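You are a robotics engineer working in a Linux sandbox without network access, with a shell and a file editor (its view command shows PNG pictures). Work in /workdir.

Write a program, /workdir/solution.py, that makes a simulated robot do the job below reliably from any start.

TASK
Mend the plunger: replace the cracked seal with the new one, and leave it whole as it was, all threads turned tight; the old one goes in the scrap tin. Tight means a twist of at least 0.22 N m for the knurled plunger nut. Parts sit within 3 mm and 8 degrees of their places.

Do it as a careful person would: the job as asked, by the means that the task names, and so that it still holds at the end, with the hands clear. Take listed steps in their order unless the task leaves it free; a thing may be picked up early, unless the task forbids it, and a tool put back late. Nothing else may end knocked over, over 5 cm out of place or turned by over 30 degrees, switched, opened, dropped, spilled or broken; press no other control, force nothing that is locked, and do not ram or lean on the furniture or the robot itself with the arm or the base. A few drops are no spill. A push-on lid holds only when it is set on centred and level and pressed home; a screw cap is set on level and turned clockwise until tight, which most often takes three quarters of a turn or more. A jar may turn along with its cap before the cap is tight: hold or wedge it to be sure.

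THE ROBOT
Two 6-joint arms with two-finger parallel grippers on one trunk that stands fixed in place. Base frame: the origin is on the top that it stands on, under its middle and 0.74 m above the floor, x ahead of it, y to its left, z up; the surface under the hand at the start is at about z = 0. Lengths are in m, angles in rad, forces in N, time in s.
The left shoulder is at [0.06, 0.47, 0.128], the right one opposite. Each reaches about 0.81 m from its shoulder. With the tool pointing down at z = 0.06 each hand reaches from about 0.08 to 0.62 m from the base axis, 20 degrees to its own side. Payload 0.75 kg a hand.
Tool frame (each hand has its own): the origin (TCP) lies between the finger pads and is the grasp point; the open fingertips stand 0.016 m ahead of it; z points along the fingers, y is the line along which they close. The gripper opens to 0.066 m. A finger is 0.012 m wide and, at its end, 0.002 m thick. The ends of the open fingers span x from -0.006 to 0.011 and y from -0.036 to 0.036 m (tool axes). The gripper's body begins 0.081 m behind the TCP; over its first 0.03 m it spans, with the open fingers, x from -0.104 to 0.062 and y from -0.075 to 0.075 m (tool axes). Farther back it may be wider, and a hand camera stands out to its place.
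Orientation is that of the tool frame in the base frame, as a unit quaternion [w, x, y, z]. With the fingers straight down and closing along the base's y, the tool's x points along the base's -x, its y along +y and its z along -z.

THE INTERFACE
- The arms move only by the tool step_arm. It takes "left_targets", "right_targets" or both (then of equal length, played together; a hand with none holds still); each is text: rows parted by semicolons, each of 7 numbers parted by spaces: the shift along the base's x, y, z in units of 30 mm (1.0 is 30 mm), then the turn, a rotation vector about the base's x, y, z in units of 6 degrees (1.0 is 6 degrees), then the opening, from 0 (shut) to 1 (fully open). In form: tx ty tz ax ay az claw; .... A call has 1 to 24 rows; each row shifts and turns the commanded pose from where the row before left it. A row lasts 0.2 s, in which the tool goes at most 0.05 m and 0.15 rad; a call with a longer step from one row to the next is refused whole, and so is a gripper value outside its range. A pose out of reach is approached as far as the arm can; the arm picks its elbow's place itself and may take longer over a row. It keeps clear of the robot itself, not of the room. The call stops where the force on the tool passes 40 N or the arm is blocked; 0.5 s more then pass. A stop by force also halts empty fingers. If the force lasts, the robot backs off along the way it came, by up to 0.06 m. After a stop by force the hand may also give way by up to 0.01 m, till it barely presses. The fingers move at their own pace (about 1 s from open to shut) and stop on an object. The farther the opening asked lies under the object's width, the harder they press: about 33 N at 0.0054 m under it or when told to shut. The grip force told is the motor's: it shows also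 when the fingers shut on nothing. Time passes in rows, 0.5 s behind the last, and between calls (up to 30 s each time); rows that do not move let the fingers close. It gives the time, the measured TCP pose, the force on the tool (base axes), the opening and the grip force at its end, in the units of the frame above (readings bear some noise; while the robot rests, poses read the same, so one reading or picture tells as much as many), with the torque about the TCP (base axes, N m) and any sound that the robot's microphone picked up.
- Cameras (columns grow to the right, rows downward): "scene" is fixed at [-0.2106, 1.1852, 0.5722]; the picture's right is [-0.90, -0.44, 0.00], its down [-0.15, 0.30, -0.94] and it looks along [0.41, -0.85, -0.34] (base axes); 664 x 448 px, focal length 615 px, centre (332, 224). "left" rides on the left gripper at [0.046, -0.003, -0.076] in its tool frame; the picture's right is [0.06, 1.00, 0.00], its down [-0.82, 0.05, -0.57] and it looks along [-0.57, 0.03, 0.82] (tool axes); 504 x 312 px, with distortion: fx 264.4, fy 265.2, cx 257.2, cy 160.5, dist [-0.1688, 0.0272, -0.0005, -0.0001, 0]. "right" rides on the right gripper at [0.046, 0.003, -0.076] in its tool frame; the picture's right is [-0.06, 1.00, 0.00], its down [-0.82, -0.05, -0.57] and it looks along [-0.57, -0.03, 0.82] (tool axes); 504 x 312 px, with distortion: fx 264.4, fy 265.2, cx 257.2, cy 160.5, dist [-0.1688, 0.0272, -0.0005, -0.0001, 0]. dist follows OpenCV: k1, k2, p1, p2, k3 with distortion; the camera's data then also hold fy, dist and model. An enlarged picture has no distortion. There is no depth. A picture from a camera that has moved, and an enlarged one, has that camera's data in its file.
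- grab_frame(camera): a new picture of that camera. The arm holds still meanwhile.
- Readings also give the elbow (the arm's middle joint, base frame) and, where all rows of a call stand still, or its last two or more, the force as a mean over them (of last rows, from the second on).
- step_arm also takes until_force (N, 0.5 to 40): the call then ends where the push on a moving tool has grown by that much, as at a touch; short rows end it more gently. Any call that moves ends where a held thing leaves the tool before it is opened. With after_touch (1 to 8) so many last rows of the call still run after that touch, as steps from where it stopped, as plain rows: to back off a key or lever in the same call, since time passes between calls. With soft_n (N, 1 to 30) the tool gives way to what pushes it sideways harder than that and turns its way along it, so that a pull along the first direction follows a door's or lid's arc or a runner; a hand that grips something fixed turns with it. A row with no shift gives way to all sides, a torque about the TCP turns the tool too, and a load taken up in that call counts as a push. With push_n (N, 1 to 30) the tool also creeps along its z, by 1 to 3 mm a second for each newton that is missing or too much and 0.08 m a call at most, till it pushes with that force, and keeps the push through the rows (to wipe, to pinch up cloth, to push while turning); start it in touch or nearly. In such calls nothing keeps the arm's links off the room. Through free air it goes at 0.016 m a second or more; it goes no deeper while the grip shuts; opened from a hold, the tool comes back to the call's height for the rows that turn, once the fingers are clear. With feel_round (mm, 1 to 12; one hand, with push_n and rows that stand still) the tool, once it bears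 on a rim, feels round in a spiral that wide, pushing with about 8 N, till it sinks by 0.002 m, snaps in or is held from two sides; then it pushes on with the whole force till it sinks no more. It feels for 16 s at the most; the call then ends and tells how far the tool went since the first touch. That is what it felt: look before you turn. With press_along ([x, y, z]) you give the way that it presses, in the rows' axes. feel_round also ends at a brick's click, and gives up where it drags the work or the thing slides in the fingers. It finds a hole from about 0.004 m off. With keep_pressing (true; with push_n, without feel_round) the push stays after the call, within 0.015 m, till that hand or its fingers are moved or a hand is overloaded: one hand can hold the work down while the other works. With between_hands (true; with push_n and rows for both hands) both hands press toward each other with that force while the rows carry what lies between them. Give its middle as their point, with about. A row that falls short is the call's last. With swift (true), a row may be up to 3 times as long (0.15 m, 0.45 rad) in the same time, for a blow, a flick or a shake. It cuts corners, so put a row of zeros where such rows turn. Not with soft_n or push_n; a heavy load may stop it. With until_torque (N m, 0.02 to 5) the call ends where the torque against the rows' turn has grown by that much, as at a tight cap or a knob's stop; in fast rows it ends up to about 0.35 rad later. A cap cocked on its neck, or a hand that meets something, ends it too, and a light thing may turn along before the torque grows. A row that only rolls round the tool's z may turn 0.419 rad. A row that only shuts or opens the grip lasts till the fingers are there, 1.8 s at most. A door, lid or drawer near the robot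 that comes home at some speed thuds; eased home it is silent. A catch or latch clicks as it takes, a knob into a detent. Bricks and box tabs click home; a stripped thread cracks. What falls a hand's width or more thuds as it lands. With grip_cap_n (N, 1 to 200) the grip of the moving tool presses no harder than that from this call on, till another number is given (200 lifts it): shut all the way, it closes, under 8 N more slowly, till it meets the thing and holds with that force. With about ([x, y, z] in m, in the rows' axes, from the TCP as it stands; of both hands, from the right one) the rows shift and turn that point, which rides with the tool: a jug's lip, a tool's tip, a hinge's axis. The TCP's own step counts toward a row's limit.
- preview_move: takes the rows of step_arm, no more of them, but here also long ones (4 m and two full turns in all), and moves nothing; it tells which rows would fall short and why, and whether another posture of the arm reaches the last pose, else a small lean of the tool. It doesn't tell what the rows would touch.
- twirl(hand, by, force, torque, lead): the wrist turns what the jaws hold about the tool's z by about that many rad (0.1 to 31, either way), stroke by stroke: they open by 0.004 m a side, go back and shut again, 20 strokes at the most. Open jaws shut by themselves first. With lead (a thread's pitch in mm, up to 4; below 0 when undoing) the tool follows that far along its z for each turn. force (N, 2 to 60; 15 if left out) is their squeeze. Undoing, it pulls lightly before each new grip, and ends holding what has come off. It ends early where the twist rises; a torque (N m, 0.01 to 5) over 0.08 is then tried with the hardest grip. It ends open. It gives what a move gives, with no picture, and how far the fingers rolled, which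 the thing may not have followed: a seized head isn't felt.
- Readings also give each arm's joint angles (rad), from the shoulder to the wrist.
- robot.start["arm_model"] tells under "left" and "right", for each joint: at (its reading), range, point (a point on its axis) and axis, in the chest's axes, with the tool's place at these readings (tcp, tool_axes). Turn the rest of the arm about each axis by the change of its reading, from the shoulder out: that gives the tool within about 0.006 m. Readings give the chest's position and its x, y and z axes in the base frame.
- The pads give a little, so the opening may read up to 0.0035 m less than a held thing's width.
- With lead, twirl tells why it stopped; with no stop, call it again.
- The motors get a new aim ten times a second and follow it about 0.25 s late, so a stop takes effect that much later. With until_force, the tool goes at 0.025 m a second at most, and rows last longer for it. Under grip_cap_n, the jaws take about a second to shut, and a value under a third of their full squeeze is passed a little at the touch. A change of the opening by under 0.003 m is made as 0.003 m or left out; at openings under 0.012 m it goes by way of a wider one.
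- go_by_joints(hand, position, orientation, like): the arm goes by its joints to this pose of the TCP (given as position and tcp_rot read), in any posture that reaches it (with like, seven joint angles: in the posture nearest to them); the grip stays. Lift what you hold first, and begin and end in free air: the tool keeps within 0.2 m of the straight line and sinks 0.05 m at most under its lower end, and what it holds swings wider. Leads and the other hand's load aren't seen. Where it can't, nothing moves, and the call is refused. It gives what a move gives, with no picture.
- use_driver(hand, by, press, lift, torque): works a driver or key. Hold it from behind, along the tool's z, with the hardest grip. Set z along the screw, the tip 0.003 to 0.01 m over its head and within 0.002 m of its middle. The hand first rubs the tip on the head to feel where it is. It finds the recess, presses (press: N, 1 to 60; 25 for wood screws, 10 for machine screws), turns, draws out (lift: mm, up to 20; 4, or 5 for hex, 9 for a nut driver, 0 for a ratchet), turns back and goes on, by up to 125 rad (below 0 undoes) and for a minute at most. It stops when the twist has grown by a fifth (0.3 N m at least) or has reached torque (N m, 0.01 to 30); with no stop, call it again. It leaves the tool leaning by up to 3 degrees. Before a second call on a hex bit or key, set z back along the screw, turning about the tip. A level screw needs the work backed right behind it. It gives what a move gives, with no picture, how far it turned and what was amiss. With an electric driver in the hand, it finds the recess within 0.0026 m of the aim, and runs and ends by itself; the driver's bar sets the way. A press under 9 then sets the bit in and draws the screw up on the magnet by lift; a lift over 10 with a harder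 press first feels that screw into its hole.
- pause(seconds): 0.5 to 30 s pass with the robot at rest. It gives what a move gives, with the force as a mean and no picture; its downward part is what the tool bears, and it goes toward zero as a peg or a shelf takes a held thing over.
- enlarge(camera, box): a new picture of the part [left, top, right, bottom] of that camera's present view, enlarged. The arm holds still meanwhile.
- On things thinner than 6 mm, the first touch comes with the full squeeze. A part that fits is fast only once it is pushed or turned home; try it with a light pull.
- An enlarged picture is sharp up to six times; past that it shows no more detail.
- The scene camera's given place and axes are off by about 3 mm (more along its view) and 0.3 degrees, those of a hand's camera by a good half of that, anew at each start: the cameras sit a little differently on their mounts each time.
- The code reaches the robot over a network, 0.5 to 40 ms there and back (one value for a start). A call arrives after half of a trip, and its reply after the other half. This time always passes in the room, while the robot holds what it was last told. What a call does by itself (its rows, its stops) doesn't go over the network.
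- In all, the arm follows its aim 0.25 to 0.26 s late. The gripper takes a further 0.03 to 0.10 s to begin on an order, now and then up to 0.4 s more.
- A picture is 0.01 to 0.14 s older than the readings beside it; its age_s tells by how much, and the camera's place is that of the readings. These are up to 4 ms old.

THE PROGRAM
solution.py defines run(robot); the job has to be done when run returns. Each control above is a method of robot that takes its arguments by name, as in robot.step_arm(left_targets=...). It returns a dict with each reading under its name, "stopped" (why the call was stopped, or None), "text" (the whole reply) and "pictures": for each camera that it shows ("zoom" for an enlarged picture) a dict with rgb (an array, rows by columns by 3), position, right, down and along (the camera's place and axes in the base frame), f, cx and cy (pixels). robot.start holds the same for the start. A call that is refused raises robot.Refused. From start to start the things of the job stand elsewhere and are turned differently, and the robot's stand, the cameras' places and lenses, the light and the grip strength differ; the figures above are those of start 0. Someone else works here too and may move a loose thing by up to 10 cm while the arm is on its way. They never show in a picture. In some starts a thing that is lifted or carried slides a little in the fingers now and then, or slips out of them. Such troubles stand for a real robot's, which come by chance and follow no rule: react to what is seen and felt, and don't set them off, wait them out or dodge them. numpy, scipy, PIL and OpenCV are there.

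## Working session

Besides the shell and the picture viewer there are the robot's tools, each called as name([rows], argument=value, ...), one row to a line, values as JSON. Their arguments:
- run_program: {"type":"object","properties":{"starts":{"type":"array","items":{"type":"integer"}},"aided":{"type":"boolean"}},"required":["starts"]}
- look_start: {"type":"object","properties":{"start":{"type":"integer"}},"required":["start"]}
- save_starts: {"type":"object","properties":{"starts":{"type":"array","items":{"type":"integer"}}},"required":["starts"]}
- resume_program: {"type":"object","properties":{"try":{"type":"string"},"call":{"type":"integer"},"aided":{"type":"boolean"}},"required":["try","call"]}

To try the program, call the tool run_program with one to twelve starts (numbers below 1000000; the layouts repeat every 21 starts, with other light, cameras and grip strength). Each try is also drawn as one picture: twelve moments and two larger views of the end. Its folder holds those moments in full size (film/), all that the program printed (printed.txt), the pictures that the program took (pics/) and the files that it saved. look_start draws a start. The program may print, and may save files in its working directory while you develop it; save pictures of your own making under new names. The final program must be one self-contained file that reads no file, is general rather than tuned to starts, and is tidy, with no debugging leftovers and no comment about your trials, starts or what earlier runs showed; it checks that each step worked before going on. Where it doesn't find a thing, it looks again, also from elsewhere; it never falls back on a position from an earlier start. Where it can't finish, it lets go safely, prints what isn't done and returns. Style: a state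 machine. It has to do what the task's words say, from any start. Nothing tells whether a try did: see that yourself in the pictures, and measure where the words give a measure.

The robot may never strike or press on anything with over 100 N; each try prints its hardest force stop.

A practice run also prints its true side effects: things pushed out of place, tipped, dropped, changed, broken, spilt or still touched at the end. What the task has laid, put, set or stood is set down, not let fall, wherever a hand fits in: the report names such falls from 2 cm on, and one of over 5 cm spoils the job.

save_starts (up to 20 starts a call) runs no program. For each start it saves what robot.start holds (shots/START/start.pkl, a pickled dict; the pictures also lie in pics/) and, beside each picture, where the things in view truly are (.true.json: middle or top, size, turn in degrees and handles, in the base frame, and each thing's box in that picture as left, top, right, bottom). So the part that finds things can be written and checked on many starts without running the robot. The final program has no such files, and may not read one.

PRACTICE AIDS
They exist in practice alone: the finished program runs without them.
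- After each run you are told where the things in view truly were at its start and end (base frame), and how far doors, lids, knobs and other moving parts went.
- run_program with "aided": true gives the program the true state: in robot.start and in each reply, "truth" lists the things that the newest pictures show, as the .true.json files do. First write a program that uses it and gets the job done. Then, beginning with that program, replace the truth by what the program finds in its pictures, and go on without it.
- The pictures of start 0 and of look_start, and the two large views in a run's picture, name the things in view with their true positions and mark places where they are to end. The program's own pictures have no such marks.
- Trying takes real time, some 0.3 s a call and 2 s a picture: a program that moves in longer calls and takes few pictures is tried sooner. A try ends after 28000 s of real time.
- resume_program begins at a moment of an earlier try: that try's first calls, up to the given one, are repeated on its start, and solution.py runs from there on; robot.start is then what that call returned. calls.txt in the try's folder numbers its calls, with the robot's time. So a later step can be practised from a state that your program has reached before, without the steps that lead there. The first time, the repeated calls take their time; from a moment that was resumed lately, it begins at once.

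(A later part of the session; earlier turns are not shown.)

View /tmp/show.png

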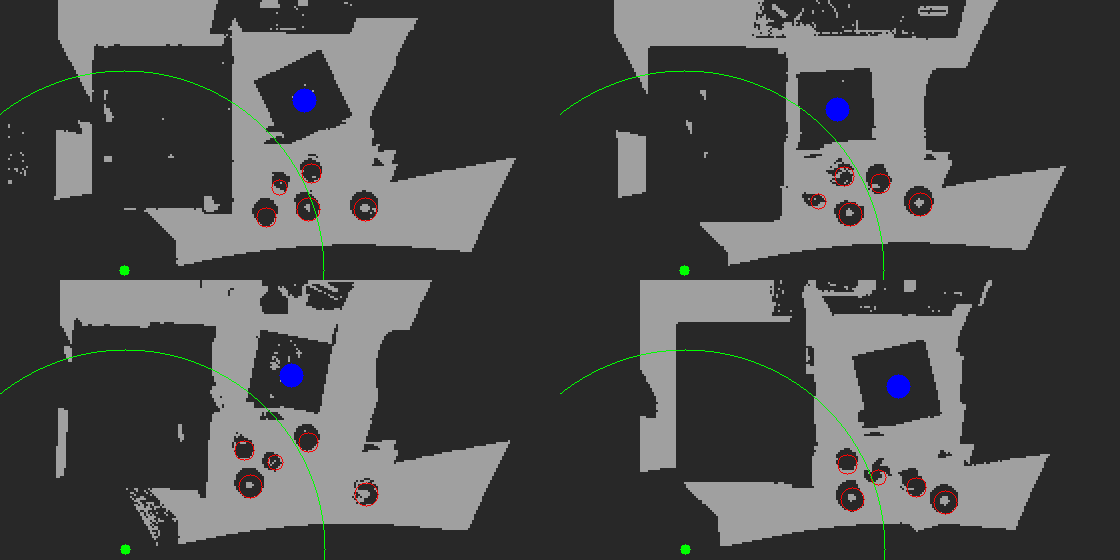

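View /workdir/start0/pics/000_scene.png

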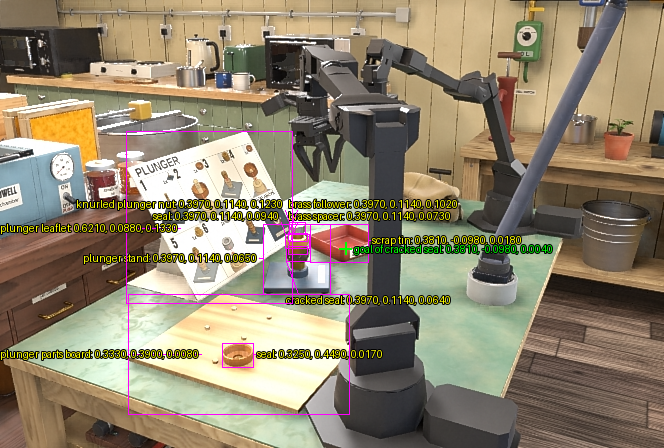

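```bash
cd /workdir; ls; cat build.sh; wc -l dev/*.py; cat dev/geo.py dev/vis.py
```

```text
build.sh
dev
pics
runs
shots
solution.py
start0
#!/bin/bash
cd /workdir/dev
if [ "$1" = final ]; then cat geo.py vis.py find.py arm.py hand.py job.py > ../solution.py
else cat geo.py vis.py find.py arm.py hand.py job.py h.py $1 > ../solution.py; fi
python3 -c "import runpy; runpy.run_path('/workdir/solution.py')" && wc -l ../solution.py
  166 dev/arm.py
   44 dev/dv.py
    4 dev/ed.py
   48 dev/exp1.py
   26 dev/exp2.py
   18 dev/exp3.py
   19 dev/exp4.py
   42 dev/exp5.py
   34 dev/exp6.py
   25 dev/exp7.py
   27 dev/exp8.py
  107 dev/find.py
   51 dev/geo.py
  106 dev/h.py
  134 dev/hand.py
  563 dev/job.py
  260 dev/vis.py
   50 dev/x.py
 1724 total
import cv2
import numpy as np
from scipy.spatial.transform import Rotation

MM = 0.001
DEG = np.pi / 180
UP = np.array([0.0, 0.0, 1.0])


# ---------------------------------------------------------------- frames

def rot(vector):
    return cv2.Rodrigues(np.asarray(vector, float))[0]


def rotvec(matrix):
    return Rotation.from_matrix(matrix).as_rotvec()


def frame(position=(0, 0, 0), rotation=np.eye(3)):
    pose = np.eye(4)
    pose[:3, :3] = rotation
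    pose[:3, 3] = position
    return pose


def inv(pose):
    return frame(-pose[:3, :3].T @ pose[:3, 3], pose[:3, :3].T)


def apply(pose, points):
    return np.asarray(points, float) @ pose[:3, :3].T + pose[:3, 3]


def unit(vector):
    vector = np.asarray(vector, float)
    return vector / (np.linalg.norm(vector, axis=-1, keepdims=True) + 1e-12)


def swing(start, end):
    """The shortest rotation that takes one direction to another."""
    axis = np.cross(unit(start), unit(end))
    return rot(unit(axis) * np.arctan2(np.linalg.norm(axis), unit(start) @ unit(end)))


def angle(first, second):
    return float(np.arccos(np.clip(unit(first) @ unit(second), -1, 1)))


def fingers_down(yaw=0.0):
    return rot(UP * yaw) @ np.diag([-1.0, 1.0, -1.0])
# ---------------------------------------------------------------- shapes

class Shape:
    """Edges and solids of a thing in its own frame (given in mm; z up from its foot)."""

    def __init__(self, rings=(), circles=(), sides=(), lines=()):
        self.rings = np.array(rings, float).reshape(-1, 4) * MM
        self.circles = np.array(circles, float).reshape(-1, 2) * MM
        self.sides = np.array(sides, float).reshape(-1, 3) * MM
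        self.lines = np.array(lines, float).reshape(-1, 2, 3) * MM

    def plus(self, other, height):
        both = Shape()
        both.rings = np.vstack([self.rings, other.rings + [0, 0, height, height]])
        both.circles = np.vstack([self.circles, other.circles + [0, height]])
        both.sides = np.vstack([self.sides, other.sides + [0, height, height]])
        both.lines = np.vstack([self.lines, other.lines + [0, 0, height]])
        return both

    def radius(self):
        return float(self.circles[:, 0].max())

    def face(self):
        """The height of the face round the hole."""
        return float(self.circles[self.circles[:, 0] < 0.01, 1].max())

    def hull(self):
        turns = np.linspace(0, 2 * np.pi, 12, endpoint=False)
        return np.vstack([np.c_[radius * 1.04 * np.cos(turns), radius * 1.04 * np.sin(turns), np.full(12, z)]
                          for radius, z in self.circles if radius > 0.01])

    def edges(self, eye):
        """Points on the edges, their tangents and the number of the edge that each lies on."""
        points, tangents = [], []
        for radius, z in self.circles:
            a = np.linspace(0, 2 * np.pi, int(16 + radius * 2000), endpoint=False)
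            points.append(np.c_[radius * np.cos(a), radius * np.sin(a), np.full(len(a), z)])
            tangents.append(np.c_[-np.sin(a), np.cos(a), 0 * a])
        lines = list(self.lines)
        reach, bearing = np.hypot(eye[0], eye[1]), np.arctan2(eye[1], eye[0])
        for radius, low, high in self.sides:
            if reach > radius * 1.15:
                for a in bearing + np.array([-1, 1]) * np.arccos(radius / reach):
                    x, y = radius * np.cos(a), radius * np.sin(a)
                    lines.append(np.array([[x, y, low], [x, y, high]]))
        for start, end in lines:
            count = int(np.clip(np.linalg.norm(end - start) / 0.0025, 3, 40))
            points.append(start + np.outer((np.arange(count) + 0.5) / count, end - start))
            tangents.append(np.tile(unit(end - start), (count, 1)))
        numbers = np.repeat(np.arange(len(points)), [len(p) for p in points])
        return np.vstack(points), np.vstack(tangents), numbers

    def hides(self, points, eye, grow=-0.4 * MM):
        """Which points lie behind the solids (rings: inner and outer radius, foot, top)."""
        ray = eye - points
        rise = np.where(np.abs(ray[:, 2]) < 1e-9, 1e-9, ray[:, 2])
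        a = (ray[:, :2] ** 2).sum(1) + 1e-12
        b = (ray[:, :2] * points[:, :2]).sum(1)
        c = (points[:, :2] ** 2).sum(1)
        hidden = np.zeros(len(points), bool)
        for inner, outer, low, high in self.rings:
            ends = np.stack([low - grow - points[:, 2], high + grow - points[:, 2]]) / rise
            t0, t1 = np.maximum(ends.min(0), 0), np.minimum(ends.max(0), 1)
            nearest = np.clip(-b / a, t0, np.maximum(t0, t1))
            least, first, last = (a * t * t + 2 * b * t + c for t in (nearest, t0, t1))
            hidden |= ((t1 > t0) & (least < (outer + grow) ** 2)
                       & (np.maximum(first, last) > max(inner - grow, 0) ** 2 * (inner > 0)))
        return hidden


def square(half, z, gap):
    ends = half - gap
    return ([[(-ends, s, z), (ends, s, z)] for s in (-half, half)]
            + [[(s, -ends, z), (s, ends, z)] for s in (-half, half)])


LABEL = ([[(-44, y, 15.6), (44, y, 15.6)] for y in (-45.2, -59.5)]
         + [[(x, -47, 15.6), (x, -58, 15.6)] for x in (-45.1, 45.1)])
STAND = Shape(rings=[(0, 23, 16, 34), (0, 16, 34, 48), (0, 21.5, 48.5, 55.5), (0, 7.7, 56, 128.3)],
              circles=[(21.7, 55.6), (21.7, 48.3), (6.7, 129), (23.1, 16)],
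              sides=[(23.1, 17, 32), (7.8, 58, 108), (7.95, 113, 127)], lines=square(69.4, 13.6, 6) + LABEL)
SEAL = Shape(rings=[(8.3, 25, 0, 4), (22, 25.2, 3, 14)],
             circles=[(25.5, 15.3), (22.4, 14), (20.5, 4), (8.3, 4), (8.3, 1.2), (25.5, 3.4)])
SPACER = Shape(rings=[(8.3, 19.5, 0, 25.5)],
               circles=[(20, 25.1), (20, 0.3), (9.1, 26), (8.3, 24.7), (8.3, 1)], sides=[(20, 2, 24)])
FOLLOWER = Shape(rings=[(8.3, 19.7, 0, 10), (8.3, 13.7, 10, 24.6)],
                 circles=[(20, 9.7), (20, 0.3), (14, 24.5), (8.3, 25), (8.3, 1)], sides=[(14, 12, 24)])
NUT = Shape(rings=[(8.3, 16.6, 0, 15.6)],
            circles=[(17, 15.5), (17, 0), (9.3, 16), (8.3, 14.6), (8.3, 1.4)], sides=[(17, 2, 14)])
TIN = Shape(lines=square(64, 34.5, 14))


def finger_edges(gap):
    lines = []
    for side in (-1, 1):
        y = side * gap / 2 / MM
        lines += [[(8.2, y, 15.5), (-0.6, y, 15.5)], [(-1.5, y, 14), (-7.1, y, -16.5)],
                  [(9, y + side * 3, 14), (13, y + side * 13, -8.5)]]
    return Shape(lines=lines)


def finger_hull(gap, side):
    corners = np.array([(9, 0, 15.5), (-1.5, 0, 15.5), (9, 2.5, 15.5), (-1.5, 2.5, 15.5),
                        (-14, 0, -55), (18, 0, -55), (-14, 60, -55), (18, 32, -41), (18, 60, -55)]) * MM
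    return (corners + [0, gap / 2, 0]) * [1, side, 1]


# ---------------------------------------------------------------- pictures

class View:
    """One picture with its lens, and a mask of the pixels that show the room."""

    def __init__(self, picture):
        self.rgb = np.asarray(picture["rgb"])
        self.height, self.width = self.rgb.shape[:2]
        self.focal = np.array([picture["f"], picture.get("fy", picture["f"])], float)
        self.centre = np.array([picture["cx"], picture["cy"]], float) - 0.5
        self.dist = np.array(picture.get("dist", np.zeros(5)), float)
        across, along = unit(picture["right"]), unit(picture["along"])
        down = unit(np.cross(along, across))
        self.pose = frame(picture["position"], np.stack([np.cross(down, along), down, along], 1))
        self.smooth = cv2.GaussianBlur(self.rgb.astype(np.float32), (0, 0), 0.8)
        mix = np.array([[1 / 3, 1 / 3, 1 / 3], [1, -1, 0], [0.5, 0.5, -1]], np.float32)
        self.tones = (np.sqrt(self.smooth + 6) * 20) @ mix.T
        self.hues = np.log((self.smooth[..., [0, 2]] + 4) / (self.smooth[..., [1]] + 4))
        self.free = np.ones((self.height, self.width), np.uint8)
        self.eye = self.pose

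    def pixels(self, points):
        """Pixels of points in the camera's frame."""
        depth = np.maximum(points[..., 2], 1e-3)
        x, y = points[..., 0] / depth, points[..., 1] / depth
        k1, k2, p1, p2, k3 = self.dist
        rr = np.minimum(x * x + y * y, 4.0)
        radial = 1 + rr * (k1 + rr * (k2 + rr * k3))
        bent = np.stack([x * radial + 2 * p1 * x * y + p2 * (rr + 2 * x * x),
                         y * radial + 2 * p2 * x * y + p1 * (rr + 2 * y * y)], -1)
        return bent * self.focal + self.centre

    def sample(self, image, pixels):
        pixels = np.clip(pixels, -1e4, 1e4).astype(np.float32)
        flat = pixels if pixels.ndim == 3 else pixels[None]
        found = cv2.remap(image, flat, None, cv2.INTER_LINEAR, borderMode=cv2.BORDER_REPLICATE)
        return found if pixels.ndim == 3 else found[0]

    def shows(self, pixels, margin=2):
        u, v = np.moveaxis(np.rint(np.clip(pixels, -1e4, 1e4)).astype(int), -1, 0)
        inside = (u >= margin) & (u < self.width - margin) & (v >= margin) & (v < self.height - margin)
        return inside & (self.free[np.clip(v, 0, self.height - 1), np.clip(u, 0, self.width - 1)] > 0)

    def cover(self, corners, margin):
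        """Masks the convex body with these corners (camera's frame)."""
        steps = np.linspace(0, 1, 6)[:, None, None, None]
        points = (corners[:, None] * steps + corners[None] * (1 - steps)).reshape(-1, 3)
        hull = cv2.convexHull(np.clip(self.pixels(points), -3000, 3000).astype(np.int32))
        cv2.fillConvexPoly(self.free, hull, 0)
        cv2.polylines(self.free, [hull], True, 0, int(2 * margin + 1))


class Fit:
    """A shape's pose in the camera's frame, fitted to the picture's edges.

    The pose given is the prior; spread holds its standard deviations: shifts along and
    turns about the shape's own axes, the turns being taken about the pivot.
    """

    def __init__(self, view, shape, pose, spread, reach, pivot=(0, 0, 0), screens=()):
        self.view, self.shape, self.screens = view, shape, screens
        self.prior, self.pivot = pose, np.asarray(pivot, float)
        self.spread = np.asarray(spread, float)
        self.change = np.zeros(6)
        fine = 1.5 + 0.002 * view.focal[0]
        for width in np.geomspace(max(reach, fine), fine, 5):
            self.step(width)
        self.pose = self.moved(self.change)

    def moved(self, change):
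        turn = rot(change[3:])
        return self.prior @ frame(change[:3] + self.pivot - turn @ self.pivot, turn)

    def step(self, width):
        view, pose = self.view, self.moved(self.change)
        points, pixels, normals, numbers = outline(view, self.shape, pose, self.screens)
        self.count, self.support, self.doubt = len(points), 0.0, self.spread
        if len(points) < 8:
            return
        offsets, strength = edge_peaks(view, pixels, normals, width * 1.6)
        rows, start = np.arange(len(points)), self.change.copy()

        def across(change):
            return ((view.pixels(apply(self.moved(change), points)) - pixels) * normals).sum(1)

        slopes = np.stack([across(start + e * 1e-5) for e in np.eye(6)], 1) / 1e-5 * self.spread
        for sigma in width * np.array([0.8, 0.6, 0.45, 0.35]):
            gaps = offsets - (slopes @ ((self.change - start) / self.spread))[:, None]
            likely = strength * np.exp(-0.5 * (gaps / sigma) ** 2)
            best = likely.argmax(1)
            weight = likely[rows, best] / (likely.sum(1) + 0.15) / (2.5 * sigma) ** 2
            normal = (slopes.T * weight) @ slopes + np.eye(6)
            pull = slopes.T @ (weight * gaps[rows, best]) - self.change / self.spread
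            self.change = self.change + np.linalg.solve(normal, pull) * self.spread
        self.found = (np.abs(gaps[rows, best]) < 2 * sigma) & (strength[rows, best] > 0.15)
        self.support = float(self.found.mean())
        self.doubt = np.sqrt(np.diag(np.linalg.inv(normal))) * self.spread
        self.marks = pixels, normals, gaps[rows, best], numbers


def outline(view, shape, pose, screens=()):
    """The visible edge points of a shape at a pose, with their pixels and normals."""
    eye = inv(pose)[:3, 3]
    points, tangents, numbers = shape.edges(eye)
    placed = apply(pose, points)
    pixels = view.pixels(placed)
    keep = view.shows(pixels) & (placed[:, 2] > 0.01) & ~shape.hides(points, eye)
    for screen, screen_pose in screens:
        back = inv(screen_pose)
        keep &= ~screen.hides(apply(back, placed), back[:3, 3], 1.0 * MM)
    ahead = unit(view.pixels(apply(pose, points[keep] + tangents[keep] * 1e-4)) - pixels[keep])
    return points[keep], pixels[keep], ahead[:, ::-1] * [1, -1], numbers[keep]


def edge_peaks(view, pixels, normals, reach):
    """Along each normal: where the colour changes most (to a part of a pixel) and how much (0 to 1)."""
    steps = np.arange(-int(reach) - 3, int(reach) + 4.0)
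    grid = pixels[:, None] + steps[None, :, None] * normals[:, None]
    aside = (normals[:, ::-1] * [1, -1])[:, None] * 1.5
    profile = sum(view.sample(view.tones, grid + k * aside) for k in (-1, 0, 1)) / 3
    change = np.linalg.norm(profile[:, 2:] - profile[:, :-2], axis=2)
    before, here, after = change[:, :-2], change[:, 1:-1], change[:, 2:]
    peak = (here >= before) & (here > after) & view.shows(grid[:, 2:-2], 1)
    nudge = np.clip(0.5 * (before - after) / np.minimum(before - 2 * here + after, -1e-6), -0.5, 0.5)
    return steps[2:-2] + nudge, peak * here ** 2 / (here ** 2 + 14.0 ** 2)


def slide(view, shape, pose, reach, screens=()):
    """Shifts a pose so that its edges lie best on the picture's, within reach (columns, rows)."""
    points, pixels, normals, _ = outline(view, shape, pose, screens)
    if len(pixels) < 8:
        return 0.0, pose
    spans = [np.arange(-int(far / 1.5), int(far / 1.5) + 1) * 1.5 for far in reach]
    shifts = np.stack(np.meshgrid(*spans), -1).reshape(-1, 2)
    some = slice(None, None, 1 + len(pixels) // 250)
    spots, normals = pixels[None, some] + shifts[:, None], normals[some]
    change = np.linalg.norm(view.sample(view.tones, spots + 1.5 * normals)
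                            - view.sample(view.tones, spots - 1.5 * normals), axis=2)
    scores = (change ** 2 / (change ** 2 + 20.0 ** 2) * view.shows(spots)).mean(1)
    depth = np.median(apply(pose, points)[:, 2])
    return scores.max(), frame(np.r_[shifts[scores.argmax()] / view.focal * depth, 0]) @ pose


def best_fit(view, shape, poses, spread, reach, pivot=(0, 0, 0), screens=()):
    """The best fit that starts from the first pose as it is, or from any slid by up to reach (angles)."""
    fits = [Fit(view, shape, poses[0], spread, 0.015 * view.focal[0], pivot, screens)]
    if fits[0].support < 0.85 or fits[0].count < 60:
        slid = [slide(view, shape, pose, np.asarray(reach) * view.focal, screens) for pose in poses]
        slid.sort(key=lambda found: -found[0])
        fits += [Fit(view, shape, pose, spread, wide * view.focal[0], pivot, screens)
                 for _, pose in slid[:3] for wide in (0.012, 0.028)]
    most = max(fit.count for fit in fits)
    return max(fits, key=lambda fit: fit.support * (fit.count > 0.6 * most))
```

```bash
cd /workdir; cat dev/find.py dev/arm.py
```

```text
# ---------------------------------------------------------------- finding things on the table

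HUES = {"grey": (0.0, 0.04), "table": (-0.09, -0.24), "wood": (0.25, -0.41),
        "orange": (0.47, -0.58), "red": (0.68, -0.22), "brass": (0.25, -0.95)}
TOP = np.array([[0.04, -0.40], [0.60, 0.72]])


def hue_names(hues):
    """The nearest named colour for each pair log(red / green), log(blue / green)."""
    gaps = ((hues[..., None, :] - np.array(list(HUES.values()), np.float32)) ** 2).sum(-1)
    return np.array(list(HUES))[gaps.argmin(-1)]


class Plan:
    """A picture laid flat on the level plane at height z."""

    def __init__(self, view, z, area, step):
        x, y = np.meshgrid(*(np.arange(low, high, step) for low, high in np.transpose(area)), indexing="ij")
        self.view, self.points = view, np.stack([x, y, np.full(x.shape, z)], -1)
        local = apply(inv(view.eye), self.points)
        self.pixels = view.pixels(local)
        self.seen = view.shows(self.pixels) & (local[..., 2] > 0.5 * np.linalg.norm(local, axis=-1))

    def colours(self):
        return hue_names(self.view.sample(self.view.hues, self.pixels))

    def brightness(self):
        return self.view.sample(self.view.smooth, self.pixels).mean(-1)

    def grain(self):
        """The edges' directions as complex numbers of twice their angle, up to 1 long."""
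        tones = self.view.sample(self.view.tones, self.pixels)
        slope = cv2.Sobel(tones, -1, 0, 1) / 4 + 1j * cv2.Sobel(tones, -1, 1, 0) / 4
        inside = cv2.erode(self.seen.astype(np.uint8), np.ones((3, 3)))
        return (slope ** 2).sum(-1) / ((np.abs(slope) ** 2).sum(-1) + 12.0 ** 2) * inside


def correlate(image, kernel):
    return cv2.filter2D(image.astype(np.float32), -1, kernel.astype(np.float32), borderType=cv2.BORDER_CONSTANT)


def disc(radius, step):
    """A square of offsets round a middle, as complex numbers."""
    span = np.arange(-int(radius / step), int(radius / step) + 1) * step
    return span[:, None] + 1j * span[None]


def find_square(view, colour, half, z):
    """How well (0 to 1) a square of this colour shows in the picture, and its pose."""
    step = 3 * MM
    plan = Plan(view, z, TOP, step)
    colours, brightness = plan.colours(), plan.brightness()
    alike, table = colours == colour, plan.seen & (colours == "table")
    if colour == "grey" and table.any():
        alike &= brightness < 1.6 * np.median(brightness[table])
    votes, best = np.where(alike, 1.0, -1.0) * plan.seen, (0.0, np.eye(4))
    for yaw in np.arange(0, 90, 4) * DEG:
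        offsets = disc(1.5 * (half + 0.02), step) * np.exp(-1j * yaw)
        out = np.maximum(np.abs(offsets.real), np.abs(offsets.imag)) - half
        inner, outer = (out < 0) & (out > -0.03), (out > 0) & (out < 0.02)
        scores = correlate(votes + 0.6 * plan.seen, inner / inner.sum() - 0.7 * outer / outer.sum()) / 1.88
        at = np.unravel_index(scores.argmax(), scores.shape)
        if scores[at] > best[0]:
            best = float(scores[at]), frame(plan.points[at] * [1, 1, 0], rot(UP * yaw))
    return best


def find_rings(view, shape, ground, area, step, count):
    """The places on a level ground where a round shape's circles show best, with their scores."""
    scores = 0
    for radius, z in shape.circles:
        plan = Plan(view, ground + z, area, step)
        offsets = disc(radius + 3 * step, step)
        ring = np.exp(-0.5 * ((np.abs(offsets) - radius) / (0.7 * step)) ** 2)
        kernel, grain = ring / ring.sum() * np.exp(2j * np.angle(offsets)), plan.grain()
        scores = scores + correlate(grain.real, kernel.real) + correlate(grain.imag, kernel.imag)
    scores, found = scores / len(shape.circles), []
    for _ in range(count):
        at = np.unravel_index(scores.argmax(), scores.shape)
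        found.append((float(scores[at]), np.r_[plan.points[at][:2], ground]))
        scores[np.linalg.norm(plan.points - plan.points[at], axis=-1) < 0.02] = -1
    return found


class Table:
    """Where the table has been seen to be bare."""

    STEP = 4 * MM

    def __init__(self):
        self.bare = None

    def note(self, view):
        plan = Plan(view, 0.0, TOP, self.STEP)
        if self.bare is None:
            self.bare, self.points = np.zeros(plan.seen.shape, bool), plan.points
        self.bare[plan.seen] = (plan.colours() == "table")[plan.seen]

    def room(self, taken):
        """Each place's distance from the nearest thing; taken lists more of them (middle, radius)."""
        bare = cv2.medianBlur(self.bare.astype(np.uint8), 3)
        room = cv2.distanceTransform(np.pad(bare, 1), cv2.DIST_L2, 5)[1:-1, 1:-1] * self.STEP
        for middle, radius in taken:
            room = np.minimum(room, np.linalg.norm(self.points[..., :2] - middle[:2], axis=-1) - radius)
        return room


# ---------------------------------------------------------------- one arm

class Setback(Exception):
    """A step did not work: the job takes stock and tries again."""


class Arm:
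    """Moves one arm by its readings, and leads each joint across the dead band of its friction."""

    JOINTS = [0, 1, 3, 4, 5, 6]
    SLACK = np.array([0.8, 1.5, 1.5, 1.5, 1.5, 4.0]) * 0.001
    LEAST_ELBOW = 0.35

    def __init__(self, robot, name):
        self.robot, self.name = robot, name
        start, model = robot.start, robot.start["arm_model"][name]
        chest = frame(start["chest position"], np.array(start["chest axes"]).T)
        self.home = np.array(model["at"])[self.JOINTS]
        self.limits = np.array(model["range"])[self.JOINTS]
        self.limits[2, 0] = self.LEAST_ELBOW
        self.axes = unit(np.array(model["axis"])[self.JOINTS] @ chest[:3, :3].T)
        self.points = apply(chest, np.array(model["point"])[self.JOINTS])
        tool = Rotation.from_matrix(np.array(model["tool_axes"]).T).as_matrix()
        self.home_pose = chest @ frame(model["tcp"], tool)
        self.note(start)
        self.trim = np.zeros(6)
        self.aim = self.q + self.sag(self.q)
        self.opening = 1.0

    def note(self, reply):
        self.reply = reply
        self.q = np.array(reply[self.name + "_joint angles"])[self.JOINTS]
        self.pose = frame(reply[self.name + "_position"], self.forward(self.q)[0][:3, :3])
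        self.gap = reply[self.name + "_finger_gap"]

    def forward(self, q):
        """The tool's pose and the Jacobian at these joint angles."""
        pose, axes, points = np.eye(4), [], []
        for axis, point, change in zip(self.axes, self.points, q - self.home):
            axes.append(pose[:3, :3] @ axis)
            points.append(apply(pose, point))
            turn = rot(axis * change)
            pose = pose @ frame(point - turn @ point, turn)
        pose = pose @ self.home_pose
        return pose, np.hstack([np.cross(axes, pose[:3, 3] - np.array(points)), axes]).T

    def solve(self, pose, q):
        """The joint angles near q for a pose; at the end of the arm's reach the tool leans."""
        weights, (low, high) = np.array([1, 1, 1, 0.03, 0.03, 0.03]), self.limits.T
        for _ in range(30):
            now, jacobian = self.forward(q)
            miss = np.r_[pose[:3, 3] - now[:3, 3], rotvec(pose[:3, :3] @ now[:3, :3].T)] * weights
            step = np.linalg.lstsq(jacobian * weights[:, None], miss, rcond=1e-4)[0]
            stuck = ((q <= low) & (step < 0)) | ((q >= high) & (step > 0))
            if stuck.any():
                step = np.linalg.lstsq(jacobian * weights[:, None] * ~stuck, miss, rcond=1e-4)[0]
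            q = np.clip(q + step / max(1, np.abs(step).max() / 0.3), low, high)
            if np.abs(step).max() < 1e-5:
                break
        return q

    def reach(self, position):
        return float(np.linalg.norm(np.asarray(position)[:2] - self.points[0, :2]))

    def sag(self, q):
        """How far the aim lies from a joint that friction does not hold either way."""
        return np.array([0, -51 * self.reach(self.forward(q)[0][:3, 3]), -8, 0, 0, 0]) * 0.001 + self.trim

    def band(self):
        """Half the dead band of each joint; the shoulder's grows with the reach."""
        return np.array([2.2, 38 * self.reach(self.pose[:3, 3]), 6, 4, 4.5, 3]) * 0.001

    def lead(self):
        return self.aim - self.q - self.sag(self.q)

    def send(self, aims, turn_most=0.145, **options):
        """Plays joint aims as rows."""
        rows, before = [], self.forward(self.aim)[0]
        for aim in aims:
            after = self.forward(aim)[0]
            shift, turn = after[:3, 3] - before[:3, 3], rotvec(after[:3, :3] @ before[:3, :3].T)
            count = int(max(np.linalg.norm(shift) / 0.048, np.linalg.norm(turn) / turn_most)) + 1
            row = np.r_[shift / 0.03 / count, turn / (6 * DEG) / count, self.opening]
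            rows += [" ".join(f"{value:.5f}" for value in row)] * count
            before = after
        for first in range(0, len(rows), 24):
            text = ";".join(rows[first:first + 24])
            self.note(self.robot.step_arm(**{self.name + "_targets": text}, **options))
            if self.reply["stopped"]:
                break
        self.aim = self.q.copy() if self.reply["stopped"] else np.array(aims[-1])
        if self.reply["stopped"] and "until_torque" not in options:
            raise Setback(self.reply["stopped"])
        return self.reply

    def jump(self, position):
        """Goes through free air to a place, fingers down; after that the aim is known exactly."""
        like = self.robot.start[self.name + "_joint angles"]
        self.note(self.robot.go_by_joints(hand=self.name, position=[float(value) for value in position],
                                          orientation=[0, 0, 1, 0], like=like))
        self.aim, self.trim = self.solve(frame(position, fingers_down()), self.q), np.zeros(6)

    def follow(self, path, free=True):
        """Drives the joints along a path. In free air, a lag beyond the dead band trims the aims."""
        band = self.band()
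        resting, aims = self.q, []
        lead = np.clip(self.lead(), -band, band)
        for q in path:
            driven = np.abs(q - resting) > self.SLACK
            lead = np.where(driven, np.sign(q - resting) * band, lead)
            resting = np.where(driven, q, resting)
            aims.append(resting + lead + self.sag(q))
        was = self.q
        self.send(aims)
        if free:
            if np.linalg.norm((self.forward(resting)[0] - self.pose)[:3, 3]) > 0.03:
                raise Setback("the arm did not get where it was sent")
            lag = self.lead()
            excess = np.where(np.abs(self.q - was) > 0.01, lag - lead, lag - np.clip(lag, -band, band))
            self.trim = np.clip(self.trim + excess, -0.06, 0.06)

    def move(self, *goals, pace=0.035, free=True):
        """Goes straight from pose to pose, as the arm reads them, by pace m a row."""
        start, path = self.pose, [self.q]
        origin = self.forward(self.q)[0][:3, 3] - start[:3, 3]
        for goal in goals:
            shift, turn = goal[:3, 3] - start[:3, 3], rotvec(goal[:3, :3] @ start[:3, :3].T)
            count = int(max(np.linalg.norm(shift) / pace, np.linalg.norm(turn) / 0.12)) + 1
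            for part in np.arange(1, count + 1) / count:
                pose = frame(origin + start[:3, 3] + shift * part, rot(turn * part) @ start[:3, :3])
                path.append(self.solve(pose, path[-1]))
            start = goal
        self.follow(path[1:], free)

    def roll(self, angle, step=0.4, **options):
        """Turns only the wrist's last joint, to this angle."""
        turn = angle - self.aim[5]
        count = int(abs(turn) / step) + 1
        aims = [self.aim + np.eye(6)[5] * turn * part for part in np.arange(1, count + 1) / count]
        return self.send(aims, 0.41, **options)

    def miss(self, goal):
        return np.r_[goal[:3, 3] - self.pose[:3, 3], rotvec(goal[:3, :3] @ self.pose[:3, :3].T)]

    def settle(self, goal, across=0.7 * MM, height=1.2 * MM, tries=7):
        """Trims the pose in free air, mostly with the light joints, till it is that near the goal."""
        for attempt in range(tries + 1):
            miss = self.miss(goal)
            level = np.linalg.norm(miss[3:]) < 1.0 * DEG
            if np.hypot(*miss[:2]) < across and abs(miss[2]) < height and level:
                return True
            if attempt == tries:
                return False
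            if np.linalg.norm(miss[:3]) > 6 * MM or not level:
                self.move(goal)
                continue
            ease = np.array([2, 10 if abs(miss[2]) > 0.8 * height else 0, 0, 10, 10, 10]) * 0.001
            scale = np.array([0.3 * MM, 0.3 * MM, 0.6 * MM, DEG, DEG, DEG])
            slopes = self.forward(self.q)[1] * ease / scale[:, None]
            self.follow([self.q + ease * np.linalg.solve(slopes.T @ slopes + np.eye(6), slopes.T @ (miss / scale))])

    def grip(self, gap):
        self.opening = float(np.clip(gap / 0.066, 0, 1))
        self.send([self.aim])
```

```bash
cd /workdir; cat dev/hand.py
```

```text
# ---------------------------------------------------------------- one hand

TIP = 15.5 * MM
ROD_TOP = 0.129
FLIP = np.diag([-1.0, 1.0, -1.0])


class Hand(Arm):
    """An arm with its camera, its load, and what pictures have shown of the errors in its readings."""

    ZOOM = [100, 0, 410, 192]

    def __init__(self, robot, name, rest):
        super().__init__(robot, name)
        view = View(robot.start["pictures"][name])
        self.rest = np.array(rest)
        self.given = inv(view.pose) @ self.pose
        self.mount = Fit(view, finger_edges(self.gap), self.given, [3 * MM] * 3 + [0.002] * 3, 12).pose
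        self.offsets, self.rise = np.zeros(6), 0.0
        self.stand = self.load = self.hold = None

    def place(self):
        """The tool's true pose."""
        return frame(self.pose[:3, 3] + UP * self.rise, self.forward(self.q + self.offsets)[0][:3, :3])

    def yaw(self):
        return float(np.arctan2(*-self.place()[1::-1, 0]))

    def reading(self, pose):
        """What the arm reads when its tool truly has this pose."""
        position = pose[:3, 3] - UP * self.rise
        q = self.solve(frame(position, pose[:3, :3]), self.q)
        error = self.forward(q + self.offsets)[0][:3, :3] @ self.forward(q)[0][:3, :3].T
        return frame(position, error.T @ pose[:3, :3])

    def learn(self, view, seen):
        """The stand is upright on the table: seeing it gives the tool's true tilt and height."""
        tool, stand = self.place(), view.eye @ seen
        level = swing(stand[:3, 2], UP)
        offset = level @ (stand[:3, 3] - tool[:3, 3])
        self.offsets[3:] += np.linalg.solve(self.forward(self.q + self.offsets)[1][3:, 3:], rotvec(level))
        self.rise = -offset[2] - self.pose[2, 3]
        self.stand = frame((tool[:3, 3] + offset) * [1, 1, 0], level @ stand[:3, :3])
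        view.eye = self.place() @ inv(self.mount)

    def look(self, close=True):
        """A new picture, with the fingers masked; so is the load, once its pose in them is measured."""
        if close:
            view = View(self.robot.enlarge(camera=self.name, box=self.ZOOM)["pictures"]["zoom"])
        else:
            view = View(self.robot.grab_frame(camera=self.name)["pictures"][self.name])
        self.pose = frame((view.pose @ self.given)[:3, 3], self.pose[:3, :3])
        view.eye = self.place() @ inv(self.mount)
        for side in (-1, 1):
            view.cover(apply(self.mount, finger_hull(self.gap, side)), 0.008 * view.focal[0])
        if self.load:
            self.inspect(view)
            view.cover(apply(self.mount @ self.hold, self.load.shape.hull()), 0.01 * view.focal[0])
        return view

    def inspect(self, view):
        """Measures how the load sits in the fingers."""
        part = self.load
        if not self.holds(part):
            raise Setback(f"the {part.name} is no longer in the fingers")
        middle = part.grip + 5 * MM
        pinched = apply(self.hold, UP * middle) * [1, 0, 1]
        pitch = np.arctan2(-self.hold[0, 2], -self.hold[2, 2])
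        poses = [self.mount @ frame(pinched + deeper * UP, rot([0, pitch + more, 0]) @ FLIP) @ frame(-UP * middle)
                 for more in np.array([0, -8, 8, -17, 17, -28, 28]) * DEG for deeper in (0, -4 * MM, 4 * MM)]
        spread = [3 * MM, 0.7 * MM, 3 * MM, 0.012, 0.06, 1e-5]
        fit = best_fit(view, part.shape, poses, spread, (0.005, 0.12), UP * middle)
        if fit.support < 0.55:
            raise Setback(f"the {part.name} does not show between the fingers")
        self.hold = inv(self.mount) @ fit.pose

    def holds(self, part):
        return abs(self.gap - part.width + 1.5 * MM) < 4 * MM

    def take(self, part, foot):
        """Shuts the fingers on a part whose foot is there."""
        self.grip(0)
        if not self.holds(part):
            raise Setback(f"the fingers missed the {part.name}")
        self.load, self.hold = part, frame(apply(inv(self.place()), foot) * [1, 0, 1], FLIP)

    def release(self):
        part, pose = self.load, self.place() @ self.hold
        self.load, part.foot = None, pose[:3, 3]
        self.grip(part.width + 10 * MM)

    def around(self, foot, tips, yaw=0.0, ahead=2.5 * MM):
        """The tool's pose with the fingertips that high over a part's foot, either side of it."""
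        rotation = fingers_down(yaw)
        return frame(foot + UP * (tips + TIP) - rotation[:, 0] * ahead, rotation)

    def carrying(self, foot, yaw=0.0):
        """The tool's pose with the load upright and its foot there."""
        rotation = fingers_down(yaw) @ swing(self.hold[:3, 2], -UP)
        return frame(foot - rotation @ self.hold[:3, 3], rotation)

    def go(self, pose, **options):
        self.move(self.reading(pose), **options)

    def lift(self, height, **options):
        """Goes straight up or down till the tool's origin is at this height."""
        pose = self.place()
        pose[2, 3] = height
        self.go(pose, **options)

    def depth(self):
        """How far the fingertips or the load reach below the tool's origin."""
        return max(TIP, self.hold[2, 3]) if self.load else TIP

    def travel(self, goal):
        """Goes up, across and down, over the things on the table and over the rod."""
        start = self.place()
        way = (goal - start)[:2, 3]
        clear = 0.05
        if self.stand is not None:
            rod = self.stand[:2, 3] - start[:2, 3]
            if np.linalg.norm(rod - way * np.clip(rod @ way / (way @ way + 1e-9), 0, 1)) < 0.085:
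                clear = ROD_TOP + 0.016
        height, stops = clear + self.depth(), []
        if np.linalg.norm(way) > 0.012:
            stops = [frame([*end[:2, 3], height], end[:3, :3]) for end in (start, goal) if height > end[2, 3] + 0.004]
        self.move(*(self.reading(pose) for pose in stops + [goal]))

    def face_ahead(self):
        """Unwinds the wrist till the camera looks away from the robot."""
        shoulder = self.pose[:2, 3] - self.points[0, :2]
        self.roll(-np.arctan2(shoulder[1], shoulder[0]))
```

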